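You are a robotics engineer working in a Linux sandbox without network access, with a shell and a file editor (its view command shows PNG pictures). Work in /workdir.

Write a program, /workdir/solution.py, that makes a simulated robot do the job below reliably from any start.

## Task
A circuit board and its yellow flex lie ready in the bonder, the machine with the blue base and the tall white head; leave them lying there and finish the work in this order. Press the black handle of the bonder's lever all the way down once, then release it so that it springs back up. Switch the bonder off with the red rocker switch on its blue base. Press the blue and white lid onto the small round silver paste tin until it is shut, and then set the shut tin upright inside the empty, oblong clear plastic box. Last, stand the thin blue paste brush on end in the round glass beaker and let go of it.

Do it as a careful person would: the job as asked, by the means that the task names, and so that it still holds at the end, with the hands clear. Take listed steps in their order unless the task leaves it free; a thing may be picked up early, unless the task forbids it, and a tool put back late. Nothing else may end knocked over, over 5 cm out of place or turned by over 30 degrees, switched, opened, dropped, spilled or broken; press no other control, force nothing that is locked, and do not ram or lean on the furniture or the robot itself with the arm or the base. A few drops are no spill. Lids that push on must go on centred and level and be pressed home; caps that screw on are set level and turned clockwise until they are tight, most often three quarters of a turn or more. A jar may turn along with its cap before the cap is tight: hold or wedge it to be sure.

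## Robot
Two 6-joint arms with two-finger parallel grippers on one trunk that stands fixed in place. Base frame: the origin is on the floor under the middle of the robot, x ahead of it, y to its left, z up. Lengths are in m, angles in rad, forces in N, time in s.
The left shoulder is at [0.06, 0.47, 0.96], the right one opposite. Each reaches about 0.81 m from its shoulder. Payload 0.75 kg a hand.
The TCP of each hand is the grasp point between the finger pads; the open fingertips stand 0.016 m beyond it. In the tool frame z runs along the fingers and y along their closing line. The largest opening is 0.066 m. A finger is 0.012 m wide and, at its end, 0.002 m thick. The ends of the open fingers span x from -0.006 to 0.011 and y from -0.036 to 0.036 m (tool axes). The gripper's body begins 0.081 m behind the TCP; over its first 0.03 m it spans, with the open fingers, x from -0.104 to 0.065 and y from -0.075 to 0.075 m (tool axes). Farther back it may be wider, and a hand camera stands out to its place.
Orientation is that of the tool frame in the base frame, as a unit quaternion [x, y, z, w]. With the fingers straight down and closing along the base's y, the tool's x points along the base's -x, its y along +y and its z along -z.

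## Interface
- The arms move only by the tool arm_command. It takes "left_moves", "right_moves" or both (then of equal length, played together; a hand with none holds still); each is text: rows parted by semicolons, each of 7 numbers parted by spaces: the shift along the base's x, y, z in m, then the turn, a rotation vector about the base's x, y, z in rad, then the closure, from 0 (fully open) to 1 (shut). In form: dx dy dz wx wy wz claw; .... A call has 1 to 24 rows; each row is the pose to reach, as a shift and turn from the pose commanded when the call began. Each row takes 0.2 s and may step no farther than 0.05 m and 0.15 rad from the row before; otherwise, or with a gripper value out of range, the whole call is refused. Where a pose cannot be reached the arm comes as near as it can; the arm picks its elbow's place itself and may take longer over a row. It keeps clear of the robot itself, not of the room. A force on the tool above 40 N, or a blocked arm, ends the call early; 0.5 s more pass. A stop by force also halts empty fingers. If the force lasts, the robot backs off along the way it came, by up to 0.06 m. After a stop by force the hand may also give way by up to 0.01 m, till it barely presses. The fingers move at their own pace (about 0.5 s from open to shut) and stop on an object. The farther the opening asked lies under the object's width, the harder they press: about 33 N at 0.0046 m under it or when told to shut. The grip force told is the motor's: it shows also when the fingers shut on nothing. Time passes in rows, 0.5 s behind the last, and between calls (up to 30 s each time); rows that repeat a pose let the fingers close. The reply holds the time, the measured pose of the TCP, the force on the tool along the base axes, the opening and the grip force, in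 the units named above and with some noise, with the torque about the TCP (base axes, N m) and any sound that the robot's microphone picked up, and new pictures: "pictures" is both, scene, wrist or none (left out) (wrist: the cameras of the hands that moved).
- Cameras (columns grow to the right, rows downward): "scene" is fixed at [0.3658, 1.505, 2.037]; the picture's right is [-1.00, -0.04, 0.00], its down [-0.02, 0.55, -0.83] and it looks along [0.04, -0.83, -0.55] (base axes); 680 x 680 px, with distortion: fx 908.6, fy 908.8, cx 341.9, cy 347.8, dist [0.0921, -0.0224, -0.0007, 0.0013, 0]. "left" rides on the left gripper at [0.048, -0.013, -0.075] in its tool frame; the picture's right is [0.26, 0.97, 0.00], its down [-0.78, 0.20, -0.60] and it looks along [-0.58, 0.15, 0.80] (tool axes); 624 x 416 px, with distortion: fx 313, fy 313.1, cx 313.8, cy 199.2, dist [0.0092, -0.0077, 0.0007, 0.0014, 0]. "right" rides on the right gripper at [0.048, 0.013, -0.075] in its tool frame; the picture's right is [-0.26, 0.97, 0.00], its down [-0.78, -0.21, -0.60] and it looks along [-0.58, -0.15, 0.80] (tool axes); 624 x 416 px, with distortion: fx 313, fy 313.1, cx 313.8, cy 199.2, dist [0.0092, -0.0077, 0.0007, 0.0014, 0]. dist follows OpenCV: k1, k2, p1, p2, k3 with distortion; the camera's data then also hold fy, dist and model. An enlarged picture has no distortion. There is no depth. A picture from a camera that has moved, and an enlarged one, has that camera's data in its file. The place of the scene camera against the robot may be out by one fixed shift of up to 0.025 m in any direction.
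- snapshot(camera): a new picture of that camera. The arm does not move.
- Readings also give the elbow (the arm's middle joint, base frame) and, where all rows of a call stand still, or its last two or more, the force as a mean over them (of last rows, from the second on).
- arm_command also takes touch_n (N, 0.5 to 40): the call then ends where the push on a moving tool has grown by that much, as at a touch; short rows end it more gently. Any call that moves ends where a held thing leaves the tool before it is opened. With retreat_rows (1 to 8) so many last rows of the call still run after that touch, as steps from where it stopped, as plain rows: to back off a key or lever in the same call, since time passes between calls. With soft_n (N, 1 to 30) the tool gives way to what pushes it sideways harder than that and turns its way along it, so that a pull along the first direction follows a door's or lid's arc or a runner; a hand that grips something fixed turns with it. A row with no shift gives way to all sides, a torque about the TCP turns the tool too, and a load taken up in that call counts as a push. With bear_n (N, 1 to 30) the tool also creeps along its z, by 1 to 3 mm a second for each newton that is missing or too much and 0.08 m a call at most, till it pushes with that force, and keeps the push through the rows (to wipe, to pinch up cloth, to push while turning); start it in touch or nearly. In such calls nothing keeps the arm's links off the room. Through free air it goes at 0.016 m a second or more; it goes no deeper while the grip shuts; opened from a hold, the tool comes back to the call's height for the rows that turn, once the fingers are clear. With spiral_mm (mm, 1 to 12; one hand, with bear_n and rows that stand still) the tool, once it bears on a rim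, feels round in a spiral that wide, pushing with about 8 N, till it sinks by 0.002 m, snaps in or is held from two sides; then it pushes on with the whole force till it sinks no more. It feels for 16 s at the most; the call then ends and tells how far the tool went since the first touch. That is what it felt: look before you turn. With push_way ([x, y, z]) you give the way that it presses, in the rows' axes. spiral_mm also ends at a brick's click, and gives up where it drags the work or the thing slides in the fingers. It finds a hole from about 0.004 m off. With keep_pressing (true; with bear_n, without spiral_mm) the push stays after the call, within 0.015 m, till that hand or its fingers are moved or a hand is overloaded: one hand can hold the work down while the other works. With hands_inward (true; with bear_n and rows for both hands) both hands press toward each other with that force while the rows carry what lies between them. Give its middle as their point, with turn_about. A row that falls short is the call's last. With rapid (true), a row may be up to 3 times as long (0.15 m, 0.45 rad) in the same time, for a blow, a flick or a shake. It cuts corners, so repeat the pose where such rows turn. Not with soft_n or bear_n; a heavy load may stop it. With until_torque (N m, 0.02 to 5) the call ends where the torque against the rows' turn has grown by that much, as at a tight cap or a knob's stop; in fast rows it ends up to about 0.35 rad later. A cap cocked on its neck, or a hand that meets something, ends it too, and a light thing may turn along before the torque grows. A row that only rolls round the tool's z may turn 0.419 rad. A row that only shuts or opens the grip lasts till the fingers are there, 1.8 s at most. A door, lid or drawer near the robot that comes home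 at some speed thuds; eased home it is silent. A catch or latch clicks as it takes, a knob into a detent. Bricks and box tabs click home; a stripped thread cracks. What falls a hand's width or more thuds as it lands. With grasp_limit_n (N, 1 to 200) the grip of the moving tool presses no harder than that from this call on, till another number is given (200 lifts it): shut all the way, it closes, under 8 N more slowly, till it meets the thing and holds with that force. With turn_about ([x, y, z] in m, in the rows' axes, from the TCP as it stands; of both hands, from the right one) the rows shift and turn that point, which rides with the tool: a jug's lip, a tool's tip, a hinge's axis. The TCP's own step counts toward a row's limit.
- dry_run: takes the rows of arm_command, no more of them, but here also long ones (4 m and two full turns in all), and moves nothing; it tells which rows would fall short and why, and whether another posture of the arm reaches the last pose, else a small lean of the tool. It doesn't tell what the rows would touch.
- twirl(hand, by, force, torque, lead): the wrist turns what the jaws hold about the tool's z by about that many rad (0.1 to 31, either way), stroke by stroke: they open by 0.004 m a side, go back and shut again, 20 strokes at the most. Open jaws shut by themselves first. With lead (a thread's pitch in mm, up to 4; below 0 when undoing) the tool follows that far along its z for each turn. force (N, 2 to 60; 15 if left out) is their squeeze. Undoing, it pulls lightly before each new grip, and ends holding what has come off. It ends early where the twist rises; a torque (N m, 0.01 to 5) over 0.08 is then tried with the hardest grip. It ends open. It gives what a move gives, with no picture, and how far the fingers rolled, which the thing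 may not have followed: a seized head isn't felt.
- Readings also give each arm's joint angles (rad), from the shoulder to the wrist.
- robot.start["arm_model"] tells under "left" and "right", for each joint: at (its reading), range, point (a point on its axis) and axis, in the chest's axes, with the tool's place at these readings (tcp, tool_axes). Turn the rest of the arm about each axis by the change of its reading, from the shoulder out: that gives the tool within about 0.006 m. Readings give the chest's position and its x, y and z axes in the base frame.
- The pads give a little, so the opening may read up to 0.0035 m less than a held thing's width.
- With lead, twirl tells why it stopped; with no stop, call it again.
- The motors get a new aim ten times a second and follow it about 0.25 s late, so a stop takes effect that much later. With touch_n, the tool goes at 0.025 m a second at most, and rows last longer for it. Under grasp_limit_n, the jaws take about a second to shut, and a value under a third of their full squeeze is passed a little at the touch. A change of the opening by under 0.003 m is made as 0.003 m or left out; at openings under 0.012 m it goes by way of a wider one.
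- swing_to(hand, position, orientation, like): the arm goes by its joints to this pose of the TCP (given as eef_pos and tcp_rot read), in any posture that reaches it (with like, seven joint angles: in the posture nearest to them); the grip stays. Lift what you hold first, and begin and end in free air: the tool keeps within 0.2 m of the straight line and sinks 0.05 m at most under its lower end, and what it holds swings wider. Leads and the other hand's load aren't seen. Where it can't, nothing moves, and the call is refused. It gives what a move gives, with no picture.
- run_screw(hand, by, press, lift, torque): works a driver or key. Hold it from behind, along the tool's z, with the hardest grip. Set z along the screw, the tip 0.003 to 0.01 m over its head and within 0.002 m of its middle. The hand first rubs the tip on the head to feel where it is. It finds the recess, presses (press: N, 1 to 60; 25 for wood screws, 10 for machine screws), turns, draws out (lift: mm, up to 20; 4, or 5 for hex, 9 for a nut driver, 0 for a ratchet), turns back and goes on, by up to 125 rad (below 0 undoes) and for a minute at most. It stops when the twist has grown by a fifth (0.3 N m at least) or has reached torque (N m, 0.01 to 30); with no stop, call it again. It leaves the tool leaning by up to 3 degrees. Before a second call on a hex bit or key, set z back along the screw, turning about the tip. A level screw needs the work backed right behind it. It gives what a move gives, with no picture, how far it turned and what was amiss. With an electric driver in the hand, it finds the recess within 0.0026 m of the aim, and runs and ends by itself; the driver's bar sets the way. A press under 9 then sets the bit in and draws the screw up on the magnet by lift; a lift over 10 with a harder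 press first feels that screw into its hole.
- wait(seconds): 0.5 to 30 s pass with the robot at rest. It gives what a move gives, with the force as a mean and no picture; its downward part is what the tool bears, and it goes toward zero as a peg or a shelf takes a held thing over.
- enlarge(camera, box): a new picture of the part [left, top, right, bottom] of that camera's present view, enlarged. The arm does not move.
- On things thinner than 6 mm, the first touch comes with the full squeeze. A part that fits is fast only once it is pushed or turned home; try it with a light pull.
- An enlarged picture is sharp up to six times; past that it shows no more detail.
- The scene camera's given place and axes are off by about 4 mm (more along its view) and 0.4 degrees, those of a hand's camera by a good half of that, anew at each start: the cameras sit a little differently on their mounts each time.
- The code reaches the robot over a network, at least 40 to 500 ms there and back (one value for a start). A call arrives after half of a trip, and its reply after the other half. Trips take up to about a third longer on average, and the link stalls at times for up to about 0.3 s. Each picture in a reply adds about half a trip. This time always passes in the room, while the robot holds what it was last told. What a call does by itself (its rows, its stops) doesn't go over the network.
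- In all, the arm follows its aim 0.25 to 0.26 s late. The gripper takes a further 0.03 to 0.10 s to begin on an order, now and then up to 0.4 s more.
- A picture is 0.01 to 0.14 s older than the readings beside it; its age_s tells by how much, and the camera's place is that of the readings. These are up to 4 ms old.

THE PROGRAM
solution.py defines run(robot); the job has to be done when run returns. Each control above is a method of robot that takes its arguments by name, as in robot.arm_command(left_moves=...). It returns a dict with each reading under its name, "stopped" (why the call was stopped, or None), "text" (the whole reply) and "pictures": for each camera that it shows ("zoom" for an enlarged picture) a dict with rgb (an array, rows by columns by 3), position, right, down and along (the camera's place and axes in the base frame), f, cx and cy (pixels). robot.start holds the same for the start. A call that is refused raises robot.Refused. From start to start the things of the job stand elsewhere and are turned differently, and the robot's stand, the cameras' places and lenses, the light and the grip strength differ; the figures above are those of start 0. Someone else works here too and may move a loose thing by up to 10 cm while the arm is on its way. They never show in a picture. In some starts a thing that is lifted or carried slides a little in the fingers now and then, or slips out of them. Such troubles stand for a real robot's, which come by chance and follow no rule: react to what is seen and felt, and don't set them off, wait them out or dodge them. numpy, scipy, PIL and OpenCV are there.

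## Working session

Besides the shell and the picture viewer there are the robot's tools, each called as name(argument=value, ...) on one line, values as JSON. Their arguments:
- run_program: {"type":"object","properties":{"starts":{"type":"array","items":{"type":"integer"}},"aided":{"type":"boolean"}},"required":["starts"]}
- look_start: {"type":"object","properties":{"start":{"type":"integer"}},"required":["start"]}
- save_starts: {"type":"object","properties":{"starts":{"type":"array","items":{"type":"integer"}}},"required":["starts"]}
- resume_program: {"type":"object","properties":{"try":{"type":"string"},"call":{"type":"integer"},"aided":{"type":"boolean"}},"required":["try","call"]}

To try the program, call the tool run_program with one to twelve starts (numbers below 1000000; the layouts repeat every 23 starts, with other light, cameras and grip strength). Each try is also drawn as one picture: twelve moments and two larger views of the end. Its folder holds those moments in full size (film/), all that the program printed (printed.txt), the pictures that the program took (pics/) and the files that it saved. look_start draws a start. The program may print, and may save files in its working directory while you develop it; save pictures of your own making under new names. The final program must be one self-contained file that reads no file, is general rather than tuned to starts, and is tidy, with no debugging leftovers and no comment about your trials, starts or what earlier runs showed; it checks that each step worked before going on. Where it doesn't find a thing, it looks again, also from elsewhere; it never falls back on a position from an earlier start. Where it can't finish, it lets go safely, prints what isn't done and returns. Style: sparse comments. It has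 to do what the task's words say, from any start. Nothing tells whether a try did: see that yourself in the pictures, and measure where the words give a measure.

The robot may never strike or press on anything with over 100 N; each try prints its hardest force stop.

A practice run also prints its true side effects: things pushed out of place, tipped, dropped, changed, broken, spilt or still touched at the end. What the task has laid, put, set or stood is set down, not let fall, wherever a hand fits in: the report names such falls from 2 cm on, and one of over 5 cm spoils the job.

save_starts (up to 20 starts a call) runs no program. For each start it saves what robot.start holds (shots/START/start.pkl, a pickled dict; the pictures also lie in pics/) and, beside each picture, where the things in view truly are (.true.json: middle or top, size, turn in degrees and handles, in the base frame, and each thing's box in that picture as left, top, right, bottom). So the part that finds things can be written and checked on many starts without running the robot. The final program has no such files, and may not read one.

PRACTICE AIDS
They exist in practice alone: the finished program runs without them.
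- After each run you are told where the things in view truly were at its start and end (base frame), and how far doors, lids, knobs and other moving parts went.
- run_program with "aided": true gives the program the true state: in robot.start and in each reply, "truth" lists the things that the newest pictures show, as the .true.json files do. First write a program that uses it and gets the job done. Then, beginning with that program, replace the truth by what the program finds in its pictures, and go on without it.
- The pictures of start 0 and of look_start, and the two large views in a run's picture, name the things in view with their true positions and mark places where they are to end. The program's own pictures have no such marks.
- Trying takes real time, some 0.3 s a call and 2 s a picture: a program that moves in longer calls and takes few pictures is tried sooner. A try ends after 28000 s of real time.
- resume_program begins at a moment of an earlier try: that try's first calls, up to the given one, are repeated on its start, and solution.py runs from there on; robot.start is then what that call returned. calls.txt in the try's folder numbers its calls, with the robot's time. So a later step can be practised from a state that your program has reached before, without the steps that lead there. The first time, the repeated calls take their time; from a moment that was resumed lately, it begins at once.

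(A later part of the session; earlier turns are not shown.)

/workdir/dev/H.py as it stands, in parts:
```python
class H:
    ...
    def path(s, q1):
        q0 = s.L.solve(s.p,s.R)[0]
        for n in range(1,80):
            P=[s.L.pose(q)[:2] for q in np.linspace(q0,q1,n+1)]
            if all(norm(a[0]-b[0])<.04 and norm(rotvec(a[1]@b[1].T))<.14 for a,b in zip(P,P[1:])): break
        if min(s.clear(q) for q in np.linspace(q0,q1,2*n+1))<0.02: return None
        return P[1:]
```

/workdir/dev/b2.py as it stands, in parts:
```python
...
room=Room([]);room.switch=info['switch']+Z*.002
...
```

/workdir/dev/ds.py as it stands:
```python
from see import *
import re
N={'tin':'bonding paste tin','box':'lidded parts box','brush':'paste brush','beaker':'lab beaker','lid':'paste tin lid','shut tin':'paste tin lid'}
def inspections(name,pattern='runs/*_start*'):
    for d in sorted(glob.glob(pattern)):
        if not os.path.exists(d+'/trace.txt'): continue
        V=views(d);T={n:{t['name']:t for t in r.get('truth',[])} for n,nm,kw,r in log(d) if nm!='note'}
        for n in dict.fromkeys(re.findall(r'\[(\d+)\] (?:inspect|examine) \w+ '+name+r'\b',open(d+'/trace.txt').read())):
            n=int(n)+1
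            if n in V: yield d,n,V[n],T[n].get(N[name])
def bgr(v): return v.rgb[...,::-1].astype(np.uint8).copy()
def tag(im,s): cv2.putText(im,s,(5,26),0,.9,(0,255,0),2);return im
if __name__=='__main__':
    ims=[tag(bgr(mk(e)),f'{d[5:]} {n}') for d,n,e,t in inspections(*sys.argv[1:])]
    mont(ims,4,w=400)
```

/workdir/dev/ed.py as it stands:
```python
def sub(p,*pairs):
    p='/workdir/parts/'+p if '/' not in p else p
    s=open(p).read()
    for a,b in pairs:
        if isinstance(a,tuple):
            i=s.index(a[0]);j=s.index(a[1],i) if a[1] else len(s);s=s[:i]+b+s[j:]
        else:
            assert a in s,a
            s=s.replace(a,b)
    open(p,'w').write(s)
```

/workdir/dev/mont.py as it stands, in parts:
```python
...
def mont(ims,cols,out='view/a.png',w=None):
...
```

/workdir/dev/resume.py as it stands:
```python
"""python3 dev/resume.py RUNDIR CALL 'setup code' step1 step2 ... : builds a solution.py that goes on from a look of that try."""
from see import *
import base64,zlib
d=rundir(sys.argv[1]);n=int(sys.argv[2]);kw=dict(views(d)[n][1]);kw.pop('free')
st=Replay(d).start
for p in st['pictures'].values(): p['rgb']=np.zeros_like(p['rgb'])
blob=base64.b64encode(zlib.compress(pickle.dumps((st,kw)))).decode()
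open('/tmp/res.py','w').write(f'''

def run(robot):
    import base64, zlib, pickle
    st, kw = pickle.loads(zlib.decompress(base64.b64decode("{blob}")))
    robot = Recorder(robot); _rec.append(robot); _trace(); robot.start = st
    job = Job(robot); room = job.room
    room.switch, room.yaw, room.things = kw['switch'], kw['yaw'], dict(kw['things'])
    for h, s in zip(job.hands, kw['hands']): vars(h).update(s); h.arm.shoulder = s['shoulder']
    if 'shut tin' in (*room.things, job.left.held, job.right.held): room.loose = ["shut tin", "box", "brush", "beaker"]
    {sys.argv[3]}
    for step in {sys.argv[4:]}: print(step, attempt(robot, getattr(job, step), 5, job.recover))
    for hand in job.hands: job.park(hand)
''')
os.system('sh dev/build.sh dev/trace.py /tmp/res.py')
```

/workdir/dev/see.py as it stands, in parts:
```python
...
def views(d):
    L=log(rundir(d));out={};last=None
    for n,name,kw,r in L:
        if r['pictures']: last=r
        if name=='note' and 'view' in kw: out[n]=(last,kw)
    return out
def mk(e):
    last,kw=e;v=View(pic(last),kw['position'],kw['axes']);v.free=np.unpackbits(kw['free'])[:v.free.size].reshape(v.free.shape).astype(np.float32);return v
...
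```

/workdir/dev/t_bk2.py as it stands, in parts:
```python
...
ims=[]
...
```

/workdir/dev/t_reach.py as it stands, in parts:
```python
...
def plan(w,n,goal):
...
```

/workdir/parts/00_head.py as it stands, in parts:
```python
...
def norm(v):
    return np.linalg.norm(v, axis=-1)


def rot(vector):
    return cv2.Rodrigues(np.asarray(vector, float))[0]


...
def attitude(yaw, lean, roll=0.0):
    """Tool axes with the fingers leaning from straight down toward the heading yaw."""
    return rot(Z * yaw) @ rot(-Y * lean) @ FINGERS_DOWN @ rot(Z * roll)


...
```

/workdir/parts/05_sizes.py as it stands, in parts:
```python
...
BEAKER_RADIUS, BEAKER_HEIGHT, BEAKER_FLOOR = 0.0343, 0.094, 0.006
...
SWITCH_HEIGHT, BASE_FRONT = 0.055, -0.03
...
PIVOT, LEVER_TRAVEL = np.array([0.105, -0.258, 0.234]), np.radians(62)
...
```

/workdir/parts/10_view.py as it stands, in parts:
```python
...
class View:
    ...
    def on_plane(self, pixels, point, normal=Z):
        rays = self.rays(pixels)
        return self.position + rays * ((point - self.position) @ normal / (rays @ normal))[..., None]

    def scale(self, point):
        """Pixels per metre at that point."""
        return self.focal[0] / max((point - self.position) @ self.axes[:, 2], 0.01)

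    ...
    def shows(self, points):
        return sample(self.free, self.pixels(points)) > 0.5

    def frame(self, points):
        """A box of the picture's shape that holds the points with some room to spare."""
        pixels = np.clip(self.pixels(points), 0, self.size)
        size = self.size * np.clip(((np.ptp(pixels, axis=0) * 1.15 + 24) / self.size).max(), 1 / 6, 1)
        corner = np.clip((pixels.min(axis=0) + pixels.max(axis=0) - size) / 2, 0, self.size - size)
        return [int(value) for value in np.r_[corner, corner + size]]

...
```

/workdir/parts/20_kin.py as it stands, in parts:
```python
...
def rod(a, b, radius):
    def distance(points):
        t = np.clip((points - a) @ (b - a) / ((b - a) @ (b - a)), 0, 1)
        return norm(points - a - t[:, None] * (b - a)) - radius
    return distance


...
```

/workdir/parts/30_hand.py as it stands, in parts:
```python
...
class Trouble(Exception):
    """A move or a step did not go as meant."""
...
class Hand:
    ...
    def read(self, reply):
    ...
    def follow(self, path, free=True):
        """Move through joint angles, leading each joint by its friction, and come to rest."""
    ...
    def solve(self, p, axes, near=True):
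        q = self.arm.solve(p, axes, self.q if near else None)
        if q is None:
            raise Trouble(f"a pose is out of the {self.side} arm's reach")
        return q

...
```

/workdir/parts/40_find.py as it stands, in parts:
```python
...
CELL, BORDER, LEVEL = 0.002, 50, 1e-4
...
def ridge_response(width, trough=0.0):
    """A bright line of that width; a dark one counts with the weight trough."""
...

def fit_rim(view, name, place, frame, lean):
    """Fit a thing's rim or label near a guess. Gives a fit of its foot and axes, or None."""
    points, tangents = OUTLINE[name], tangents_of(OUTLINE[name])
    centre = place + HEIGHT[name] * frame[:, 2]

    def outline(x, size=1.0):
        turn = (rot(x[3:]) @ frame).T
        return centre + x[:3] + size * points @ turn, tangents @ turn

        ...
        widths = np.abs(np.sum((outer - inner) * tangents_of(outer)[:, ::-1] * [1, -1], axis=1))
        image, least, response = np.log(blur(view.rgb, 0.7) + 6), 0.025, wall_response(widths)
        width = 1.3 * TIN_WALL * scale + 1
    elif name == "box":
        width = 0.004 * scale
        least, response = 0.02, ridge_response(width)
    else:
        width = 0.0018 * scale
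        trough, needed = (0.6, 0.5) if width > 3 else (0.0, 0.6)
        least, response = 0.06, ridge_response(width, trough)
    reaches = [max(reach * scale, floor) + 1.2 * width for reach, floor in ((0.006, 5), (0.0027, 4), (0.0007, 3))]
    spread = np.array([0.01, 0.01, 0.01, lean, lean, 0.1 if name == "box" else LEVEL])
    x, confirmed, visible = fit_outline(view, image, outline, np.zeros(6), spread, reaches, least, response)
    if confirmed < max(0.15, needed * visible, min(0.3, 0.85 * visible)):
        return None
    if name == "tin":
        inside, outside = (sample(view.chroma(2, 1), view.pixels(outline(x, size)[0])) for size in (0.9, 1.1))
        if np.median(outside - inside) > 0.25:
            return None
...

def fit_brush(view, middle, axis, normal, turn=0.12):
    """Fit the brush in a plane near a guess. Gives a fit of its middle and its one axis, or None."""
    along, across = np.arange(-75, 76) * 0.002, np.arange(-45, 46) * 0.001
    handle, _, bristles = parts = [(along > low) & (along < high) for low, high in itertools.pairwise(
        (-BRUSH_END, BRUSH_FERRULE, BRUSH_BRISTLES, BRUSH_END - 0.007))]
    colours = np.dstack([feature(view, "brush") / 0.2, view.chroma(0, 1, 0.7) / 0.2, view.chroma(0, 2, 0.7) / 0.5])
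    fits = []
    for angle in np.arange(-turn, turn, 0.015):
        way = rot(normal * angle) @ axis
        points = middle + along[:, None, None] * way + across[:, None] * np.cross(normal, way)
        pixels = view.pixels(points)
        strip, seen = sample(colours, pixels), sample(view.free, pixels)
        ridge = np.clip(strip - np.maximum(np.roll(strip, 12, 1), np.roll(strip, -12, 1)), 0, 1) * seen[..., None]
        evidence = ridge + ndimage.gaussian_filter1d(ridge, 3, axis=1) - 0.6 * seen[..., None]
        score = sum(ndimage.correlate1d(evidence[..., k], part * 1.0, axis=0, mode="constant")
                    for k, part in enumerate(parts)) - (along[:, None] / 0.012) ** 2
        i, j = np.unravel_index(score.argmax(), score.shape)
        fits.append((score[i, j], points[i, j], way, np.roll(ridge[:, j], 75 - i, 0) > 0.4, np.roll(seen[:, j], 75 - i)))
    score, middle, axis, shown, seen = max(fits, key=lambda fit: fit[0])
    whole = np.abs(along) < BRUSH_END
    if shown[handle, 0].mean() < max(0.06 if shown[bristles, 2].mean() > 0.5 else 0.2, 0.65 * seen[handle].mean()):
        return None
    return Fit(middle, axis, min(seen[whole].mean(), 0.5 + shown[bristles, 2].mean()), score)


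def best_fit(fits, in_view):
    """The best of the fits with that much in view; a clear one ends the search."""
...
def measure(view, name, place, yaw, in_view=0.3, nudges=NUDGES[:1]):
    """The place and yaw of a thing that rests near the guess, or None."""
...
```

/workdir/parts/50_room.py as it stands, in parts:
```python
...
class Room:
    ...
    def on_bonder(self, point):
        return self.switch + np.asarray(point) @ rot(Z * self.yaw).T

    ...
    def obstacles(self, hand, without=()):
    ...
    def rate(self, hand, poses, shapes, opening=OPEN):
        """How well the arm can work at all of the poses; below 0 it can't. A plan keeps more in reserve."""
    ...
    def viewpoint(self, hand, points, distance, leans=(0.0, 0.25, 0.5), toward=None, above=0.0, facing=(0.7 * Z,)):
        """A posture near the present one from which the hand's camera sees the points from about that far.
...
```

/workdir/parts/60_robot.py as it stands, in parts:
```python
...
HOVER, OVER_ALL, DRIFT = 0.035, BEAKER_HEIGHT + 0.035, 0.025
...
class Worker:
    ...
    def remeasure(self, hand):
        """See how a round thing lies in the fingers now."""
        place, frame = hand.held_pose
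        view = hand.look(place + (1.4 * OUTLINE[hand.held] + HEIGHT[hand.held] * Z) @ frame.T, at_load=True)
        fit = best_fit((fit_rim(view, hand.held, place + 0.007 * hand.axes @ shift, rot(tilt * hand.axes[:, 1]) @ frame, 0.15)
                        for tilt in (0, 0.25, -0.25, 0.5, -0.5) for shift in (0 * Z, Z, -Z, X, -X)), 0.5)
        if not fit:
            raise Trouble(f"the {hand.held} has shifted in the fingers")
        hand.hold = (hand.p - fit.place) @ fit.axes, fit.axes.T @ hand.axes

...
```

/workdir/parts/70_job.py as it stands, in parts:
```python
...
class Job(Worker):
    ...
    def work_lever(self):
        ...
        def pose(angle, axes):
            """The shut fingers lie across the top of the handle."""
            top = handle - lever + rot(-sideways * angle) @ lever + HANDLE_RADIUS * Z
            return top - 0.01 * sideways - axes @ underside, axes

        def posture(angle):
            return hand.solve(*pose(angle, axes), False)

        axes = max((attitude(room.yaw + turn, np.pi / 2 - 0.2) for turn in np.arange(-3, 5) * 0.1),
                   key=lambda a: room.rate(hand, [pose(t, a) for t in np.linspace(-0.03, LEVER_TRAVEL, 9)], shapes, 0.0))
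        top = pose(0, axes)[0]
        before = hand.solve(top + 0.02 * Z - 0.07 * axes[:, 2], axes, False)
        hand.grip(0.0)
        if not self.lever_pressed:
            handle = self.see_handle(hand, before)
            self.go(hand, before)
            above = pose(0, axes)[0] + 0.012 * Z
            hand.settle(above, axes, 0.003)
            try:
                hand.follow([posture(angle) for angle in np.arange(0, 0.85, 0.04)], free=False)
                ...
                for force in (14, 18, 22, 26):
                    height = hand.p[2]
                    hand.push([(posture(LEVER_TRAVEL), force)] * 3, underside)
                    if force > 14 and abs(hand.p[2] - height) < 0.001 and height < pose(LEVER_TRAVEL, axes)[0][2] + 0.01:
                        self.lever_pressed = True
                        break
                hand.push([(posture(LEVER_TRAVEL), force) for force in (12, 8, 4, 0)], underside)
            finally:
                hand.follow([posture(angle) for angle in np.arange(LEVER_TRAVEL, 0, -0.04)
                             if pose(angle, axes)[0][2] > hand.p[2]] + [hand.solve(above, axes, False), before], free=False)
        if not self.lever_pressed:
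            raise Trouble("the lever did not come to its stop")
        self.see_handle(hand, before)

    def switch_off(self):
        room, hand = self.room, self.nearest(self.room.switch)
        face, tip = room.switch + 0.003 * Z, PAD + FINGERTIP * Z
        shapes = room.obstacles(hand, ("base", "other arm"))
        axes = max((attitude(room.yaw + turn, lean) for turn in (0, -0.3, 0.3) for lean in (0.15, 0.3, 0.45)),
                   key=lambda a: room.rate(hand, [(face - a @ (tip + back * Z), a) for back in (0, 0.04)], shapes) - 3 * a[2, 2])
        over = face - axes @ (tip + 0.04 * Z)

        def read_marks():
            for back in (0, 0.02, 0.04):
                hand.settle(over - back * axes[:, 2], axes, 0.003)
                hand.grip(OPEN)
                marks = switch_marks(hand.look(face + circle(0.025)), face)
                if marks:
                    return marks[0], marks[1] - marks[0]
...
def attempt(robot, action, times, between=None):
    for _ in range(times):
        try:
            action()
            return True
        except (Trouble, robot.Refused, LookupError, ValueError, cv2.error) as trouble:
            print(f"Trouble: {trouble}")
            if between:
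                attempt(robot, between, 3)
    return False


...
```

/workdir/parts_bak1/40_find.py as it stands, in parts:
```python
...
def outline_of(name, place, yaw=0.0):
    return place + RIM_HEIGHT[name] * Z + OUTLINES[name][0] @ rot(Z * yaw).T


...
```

View /workdir/view/a.png

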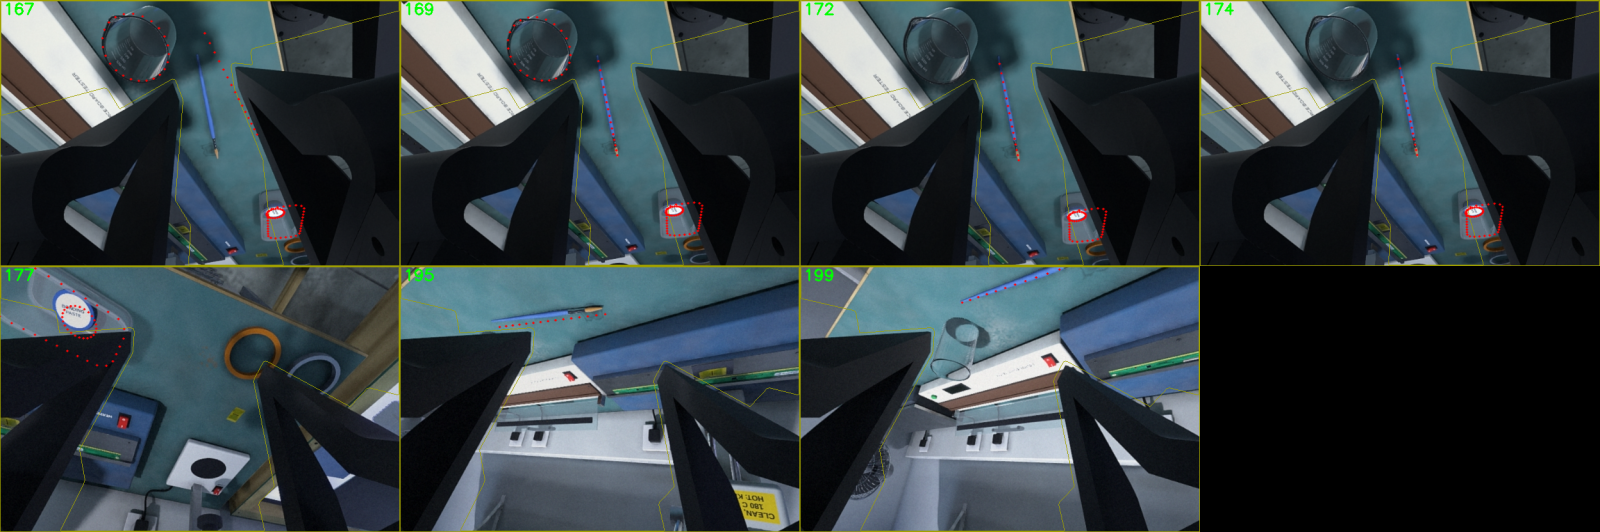

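```bash
cd /workdir; cat dev/t_bk2.py; cat > /tmp/b.py <<'E'
from see import *
import see
V=views('239');ims=[]
fo=see.fit_outline
def spy(*a):
    r=fo(*a);print('  ',np.round(r[0][:3]*1000),r[1:],np.round(a[5],1));return r
see.fit_outline=spy
place,yaw=V[167][1]['things']['beaker'];print(place)
for n in (167,169,172,174):
    v=mk(V[n]);print(n,0.0018*v.scale(place+0.094*Z));measure(v,'beaker',place,yaw,0.5)
    im=v.rgb[...,::-1].astype(np.uint8)[0:160,130:310];ims.append(cv2.resize(im,None,fx=3,fy=3,interpolation=cv2.INTER_CUBIC))
mont(ims[:2],2,w=540)
E
PYTHONPATH=$PYTHONPATH:dev python3 /tmp/b.py
```

```text
from ds import *
import see
fo=see.fit_outline;last=[0]
def spy(view,image,outline,*a,**k):
    r=fo(view,image,outline,*a,**k);last[:]=[r,outline(r[0])[0]];return r
see.fit_outline=spy
ims=[]
for a in sys.argv[1:]:
  d,ns=a.split(':');V=views(d)
  for n in map(int,ns.split(',')):
    e=V[n];v=mk(e);p,y=e[1]['things']['beaker'];best=None
    for nudge in np.vstack([0*Z,np.eye(3),-np.eye(3)])*.008:
        see.measure(v,'beaker',p+nudge,y)
        if best is None or last[0][1]>best[0][1]: best=list(last)+[nudge]
    im=bgr(v);draw(im,v,best[1],(0,0,255));print(n,(best[0][0][:3]+best[2])*1000,best[0][1:]);ims.append(im)
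mont(ims,2,w=780)
[ 0.49 -0.17  0.85]
167 2.6572363781683963
   [ 1.  2. -1.] (np.float64(0.5), np.float64(1.0)) [12.   7.2  6.2]
169 2.5144199138290495
   [ 1.  2. -1.] (np.float64(0.4861111111111111), np.float64(1.0)) [11.4  7.   6. ]
172 2.6641910277387506
   [ 2.  2. -2.] (np.float64(0.5138888888888888), np.float64(1.0)) [12.1  7.2  6.2]
174 2.5674624615695
   [ 1.  2. -1.] (np.float64(0.5416666666666666), np.float64(1.0)) [11.6  7.1  6.1]
```

View /workdir/view/a.png

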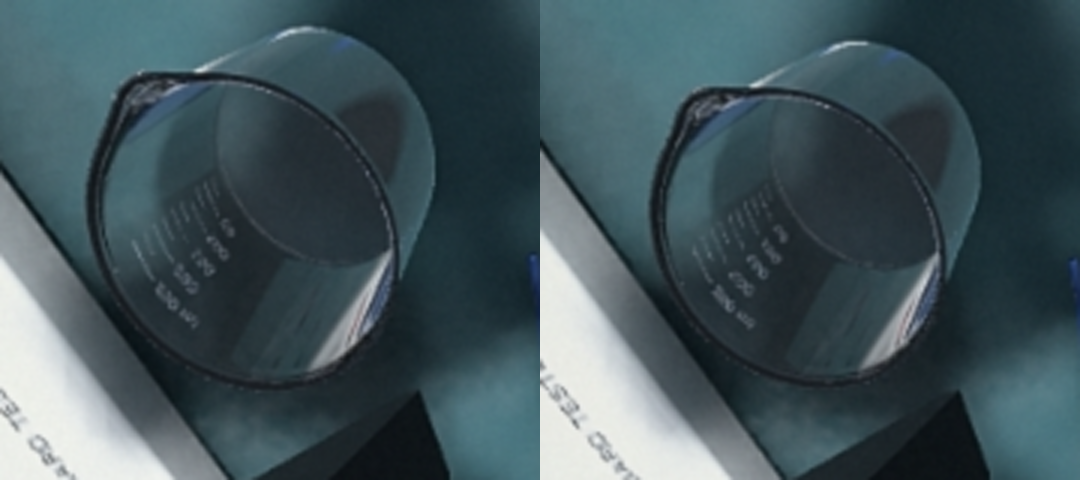

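```bash
cd /workdir; cat > dev/t_bk3.py <<'E'
from see import *
import see
src=open('parts/40_find.py').read()
src=src[src.index('def fit_rim'):src.index('def fit_brush')]
variants={'old':src,'w2.2':src.replace('if width > 3','if width > 2.2'),'n.47':src.replace('(0.0, 0.6)','(0.0, 0.47 if width > 2.2 else 0.6)')}
F={}
for k,s in variants.items():
    g=dict(vars(see));exec(s,g);F[k]=g['fit_rim']
rng=np.random.default_rng(0);T={k:[0,0,0,0] for k in F}
for d in sorted(glob.glob('runs/01[4569]_*'))[int(sys.argv[1])::2]:
    V=views(d)
    if not V: continue
    trues=[kw['things']['beaker'] for _,kw in V.values() if 'beaker' in kw['things']];true=trues[-1][0]
    if norm(trues[0][0]-true)>0.03: continue
    for n,e in V.items():
        if 'zoom' in e[0]['pictures']: continue
        v=mk(e)
        spots=[true]+[p for p in v.on_plane(rng.random((12,2))*v.size,true+BEAKER_HEIGHT*Z)-BEAKER_HEIGHT*Z if norm(p-true)>0.03]
        for i,p in enumerate(spots):
            if not 2.2<0.0018*v.scale(p+BEAKER_HEIGHT*Z)<3 or v.shows(outline_of('beaker',p)).mean()<0.5: continue
            for k,f in F.items():
                fit=f(v,'beaker',p,np.eye(3),LEVEL);ok=bool(fit and fit.in_view>0.5 and abs(fit.place[2]-p[2])<0.02)
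                T[k][2*(i>0)]+=ok;T[k][2*(i>0)+1]+=1
print(T)
E
export PYTHONPATH=$PYTHONPATH:dev; python3 dev/t_bk3.py 0 & python3 dev/t_bk3.py 1; wait
```

```text
{'old': [33, 37, 0, 202], 'w2.2': [37, 37, 2, 202], 'n.47': [37, 37, 1, 202]}
{'old': [21, 21, 0, 188], 'w2.2': [21, 21, 2, 188], 'n.47': [21, 21, 1, 188]}
```

```bash
cd /workdir; python3 - <<'E'
import sys; sys.path.insert(0,'/workdir/dev')
from ed import sub
sub('40_find.py',('''        trough, needed = (0.6, 0.5) if width > 3 else (0.0, 0.6)
        least, response = 0.06, ridge_response(width, trough)
''','''        least, response = 0.06, ridge_response(width, 0.6 if width > 3 else 0.0)
        needed = 0.48 if width > 2.2 else 0.6
'''))
E
PYTHONPATH=$PYTHONPATH:dev python3 dev/resume.py 248 176 'job.park(job.left); job.right.line(job.right.p + [0, 0.13, 0], job.right.axes); job.give_up = lambda: job.withdraw(job.right)' give_up
```

```text
(no output)
```

resume_program(try="019_start248", call=176)

```text
start 248: the program ran to its end; ended at 353 s after 20 calls; force stops 0; side effects: none; picture: runs/025_start248/film.png
truly, at the start (base frame, m): bonder lever middle [0.588, 0.215, 1.205], turned to -0.0 degrees (shut 0.0, open 62.0); bonder heater switch middle [0.575, 0.49, 0.906], turned to 9.0 degrees (shut -9.0, open 9.0); bonding paste tin middle [0.394, 0.071, 0.858], turned -7.0 degrees; chip box top [0.396, 0.312, 0.854], turned -142.0 degrees; paste brush middle [0.444, -0.053, 0.855], turned -174.0 degrees; lab beaker middle [0.391, -0.199, 0.897], turned -116.0 degrees; lidded parts box middle [0.396, 0.312, 0.88], turned -142.0 degrees; heat tape roll middle [0.39, 0.66, 0.855], turned -90.0 degrees; test button middle [0.606, -0.375, 0.894], slid to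 -0.0 (shut 0.0, open 0.003); bonder head middle [0.66, 0.3, 1.021], slid to 0.0 (shut 0.0, open 0.043); clear tape roll middle [0.39, 0.78, 0.856], turned -90.0 degrees; preheater dial middle [0.561, -0.7, 0.884], turned to 0.0 degrees (shut 0.0, open 270.0); driver flex middle [0.642, 0.313, 0.913], turned -90.0 degrees; job card middle [0.4, -0.78, 0.85], turned -87.0 degrees
truly, at the end (base frame, m): bonder lever middle [0.588, 0.215, 1.205], turned to -0.0 degrees (shut 0.0, open 62.0); bonder heater switch middle [0.575, 0.49, 0.906], turned to -9.0 degrees (shut -9.0, open 9.0); chip box top [0.396, 0.312, 0.854], turned -142.0 degrees; paste brush middle [0.423, 0.043, 0.854], turned 77.0 degrees; lab beaker middle [0.39, -0.199, 0.897], turned -117.0 degrees; lidded parts box middle [0.396, 0.312, 0.88], turned -142.0 degrees; paste tin lid middle [0.397, 0.312, 0.869], turned -97.0 degrees; heat tape roll middle [0.39, 0.66, 0.855], turned -90.0 degrees; test button middle [0.606, -0.375, 0.894], slid to -0.0 (shut 0.0, open 0.003); bonder head middle [0.66, 0.3, 1.021], slid to 0.0 (shut 0.0, open 0.043); clear tape roll middle [0.39, 0.78, 0.856], turned -90.0 degrees; preheater dial middle [0.561, -0.7, 0.884], turned to 0.0 degrees (shut 0.0, open 270.0)
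truly, parts that move: bonder lever turns from 0 (shut) to 62 (open) degrees: -0 at the start, -0 to -0 on the way, -0 at the end; bonder heater switch turns from -9 (shut) to 9 (open) degrees: 9 at the start, -9 to 9 on the way, -9 at the end; test button slides from 0 (shut) to 3 (open) mm: -0 at the start, -0 to -0 on the way, -0 at the end; bonder head slides from 0 (shut) to 43 (open) mm: 0 at the start, 0 to 0 on the way, 0 at the end; preheater dial turns from 0 (shut) to 270 (open) degrees: 0 at the start, 0 to 0 on the way, 0 at the end; tester power switch turns from -9 (shut) to 9 (open) degrees: -9 at the start, -9 to -9 on the way, -9 at the end; tester lid turns from 0 (shut) to 100 (open) degrees: 100 at the start, 100 to 100 on the way, 100 at the end; middle of the flex turns from 0 (shut) to 80 (open) degrees: 0 at the start, 0 to 0 on the way, 0 at the end
give_up True
```

```bash
cd /workdir; mv runs/025_start248 resumed/; cat parts/[0-9]*.py > /tmp/final.py; python3 - <<'E'
import ast,re,collections
s=open('/tmp/final.py').read();t=ast.parse(s)
words=collections.Counter(re.findall(r'\w+',s))
for n in ast.walk(t):
    if isinstance(n,(ast.FunctionDef,ast.ClassDef)) and words[n.name]<2: print('unused def',n.name)
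    if isinstance(n,ast.Name) and isinstance(n.ctx,ast.Store) and words[n.id]<2: print('unused name',n.id)
    if isinstance(n,ast.Attribute) and isinstance(n.ctx,ast.Store) and words[n.attr]<2: print('unused attr',n.attr)
    if isinstance(n,ast.FunctionDef):
        loads={m.id for m in ast.walk(n) if isinstance(m,ast.Name) and isinstance(m.ctx,ast.Load)}
        st={m.id for m in ast.walk(n) if isinstance(m,ast.Name) and isinstance(m.ctx,ast.Store)}|{a.arg for a in n.args.args}
        if st-loads-{'_','self'}: print(n.name,st-loads-{'_','self'})
for i,l in enumerate(s.split('\n')):
    if len(l)>120: print(i+1,len(l),l.strip())
print([l.strip() for l in s.split('\n') if '#' in l and '-----' not in l])
E
grep -n "without" /tmp/final.py
```

```text
votes {'total'}
760 121 fits.append((score[i, j], points[i, j], way, np.roll(ridge[:, j], 75 - i, 0) > 0.4, np.roll(seen[:, j], 75 - i)))
902 121 for found in (measure(view, name, place, yaw) for view in views)) for place, yaw in sightings]
962 122 shapes["other arm"] = [rod(other.arm.shoulder, elbow, 0.06), rod(elbow, wrist, 0.06), rod(wrist, p, 0.07),
1228 125 return sorted((plan._replace(rating=min(plan.rating, rating), way=way) for plan, rating, way in rated if rating > 0),
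1249 123 places = room.on_bonder(list(itertools.product((-0.18, -0.14, -0.1), np.arange(-0.85, 0, 0.04), [-SWITCH_HEIGHT])))
1325 126 fit = best_fit((fit_rim(view, hand.held, place + 0.007 * hand.axes @ shift, rot(tilt * hand.axes[:, 1]) @ frame, 0.15)
1442 121 key=lambda a: room.rate(hand, [pose(t, a) for t in np.linspace(-0.03, LEVER_TRAVEL, 9)], shapes, 0.0))
1458 121 if force > 14 and abs(hand.p[2] - height) < 0.001 and height < pose(LEVER_TRAVEL, axes)[0][2] + 0.01:
1464 124 if pose(angle, axes)[0][2] > hand.p[2]] + [hand.solve(above, axes, False), before], free=False)
1474 129 key=lambda a: room.rate(hand, [(face - a @ (tip + back * Z), a) for back in (0, 0.04)], shapes) - 3 * a[2, 2])
1592 121 room.travel(watcher, room.viewpoint(watcher, points, distance, (0.1, 0.3, 0.5, 0.7, 0.9), None, OVER_ALL,
["# The bonder's parts, from its switch: x toward its back, y to the left, z up.", "# Each loose thing's outline, about its foot. The brush's x runs toward the bristles.", "# Shift, yaw and lean of the left hand's calibration poses, from its home; the right's are mirrored."]
927:    def obstacles(self, hand, without=()):
964:        return [shape for name, group in shapes.items() if name not in without for shape in group]
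989:    def route(self, hand, goal, without=()):
990:        shapes, start = self.obstacles(hand, without), hand.q
1020:    def travel(self, hand, goal, without=()):
1021:        way, path = self.route(hand, goal, without), []
1338:        """Look for a thing about its last place without setting the load down."""
```

```bash
cd /workdir; python3 - <<'E'
import sys; sys.path.insert(0,'/workdir/dev')
from ed import sub
sub('40_find.py',('''        fits.append((score[i, j], points[i, j], way, np.roll(ridge[:, j], 75 - i, 0) > 0.4, np.roll(seen[:, j], 75 - i)))
''','''        fits.append((score[i, j], points[i, j], way,
                     np.roll(ridge[:, j], 75 - i, 0) > 0.4, np.roll(seen[:, j], 75 - i)))
'''))
sub('50_room.py',('''for view in views)) for place, yaw in sightings]''','''for view in views))
                       for place, yaw in sightings]'''),
('''rod(elbow, wrist, 0.06), rod(wrist, p, 0.07),
                                       rod(wrist''','''rod(elbow, wrist, 0.06),
                                       rod(wrist, p, 0.07), rod(wrist'''),
('def route(self, hand, goal, without=()):','def route(self, hand, goal):'),
('self.obstacles(hand, without), hand.q','self.obstacles(hand), hand.q'),
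('def travel(self, hand, goal, without=()):','def travel(self, hand, goal):'),
('self.route(hand, goal, without)','self.route(hand, goal)'))
sub('60_robot.py',('''        return sorted((plan._replace(rating=min(plan.rating, rating), way=way) for plan, rating, way in rated if rating > 0),
                      key=lambda plan: -plan.rating - plan.merit)
''','''        plans = [plan._replace(rating=min(plan.rating, rating), way=way) for plan, rating, way in rated if rating > 0]
        return sorted(plans, key=lambda plan: -plan.rating - plan.merit)
'''),
('''        places = room.on_bonder(list(itertools.product((-0.18, -0.14, -0.1), np.arange(-0.85, 0, 0.04), [-SWITCH_HEIGHT])))
        for place in sorted(places, key''','''        grid = list(itertools.product((-0.18, -0.14, -0.1), np.arange(-0.85, 0, 0.04), [-SWITCH_HEIGHT]))
        for place in sorted(room.on_bonder(grid), key'''),
(('        fit = best_fit((fit_rim(view, hand.held','        if not fit:\n            raise Trouble(f"the {hand.held} has shifted'),
'''        guesses = [(place + 0.007 * hand.axes @ shift, rot(tilt * hand.axes[:, 1]) @ frame)
                   for tilt in (0, 0.25, -0.25, 0.5, -0.5) for shift in (0 * Z, Z, -Z, X, -X)]
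        fit = best_fit((fit_rim(view, hand.held, *guess, 0.15) for guess in guesses), 0.5)
'''))
sub('70_job.py',(('        axes = max((attitude(room.yaw + turn, np.pi / 2 - 0.2)','        top = pose(0'),
'''        stroke = np.linspace(-0.03, LEVER_TRAVEL, 9)
        axes = max((attitude(room.yaw + turn, np.pi / 2 - 0.2) for turn in np.arange(-3, 5) * 0.1),
                   key=lambda a: room.rate(hand, [pose(angle, a) for angle in stroke], shapes, 0.0))
'''),
('''        top = pose(0, axes)[0]
''','''        top, bottom = pose(0, axes)[0], pose(LEVER_TRAVEL, axes)[0]
'''),
('height < pose(LEVER_TRAVEL, axes)[0][2] + 0.01','height < bottom[2] + 0.01'),
('''                hand.follow([posture(angle) for angle in np.arange(LEVER_TRAVEL, 0, -0.04)
                             if pose(angle, axes)[0][2] > hand.p[2]] + [hand.solve(above, axes, False), before], free=False)
''','''                way_up = [angle for angle in np.arange(LEVER_TRAVEL, 0, -0.04) if pose(angle, axes)[0][2] > hand.p[2]]
                hand.follow([*map(posture, way_up), hand.solve(above, axes, False), before], free=False)
'''),
(('        axes = max((attitude(room.yaw + turn, lean) for turn in (0, -0.3','        over = face'),
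'''        options = [attitude(room.yaw + turn, lean) for turn in (0, -0.3, 0.3) for lean in (0.15, 0.3, 0.45)]
        axes = max(options, key=lambda a: -3 * a[2, 2] + room.rate(
            hand, [(face - a @ (tip + back * Z), a) for back in (0, 0.04)], shapes))
'''),
('''                room.travel(watcher, room.viewpoint(watcher, points, distance, (0.1, 0.3, 0.5, 0.7, 0.9), None, OVER_ALL,
                                                    (slope * Z, 0.65 * frame[:, 1])))
''','''                room.travel(watcher, room.viewpoint(watcher, points, distance, (0.1, 0.3, 0.5, 0.7, 0.9),
                                                    above=OVER_ALL, facing=(slope * Z, 0.65 * frame[:, 1])))
'''),
('except (Trouble, robot.Refused, LookupError, ValueError, cv2.error) as trouble','except (Trouble, robot.Refused, ArithmeticError, LookupError, TypeError, ValueError, cv2.error) as trouble'))
E
sh dev/build.sh dev/trace.py; cat parts/[0-9]*.py | awk 'length>120' | wc -l
```

```text
0
```

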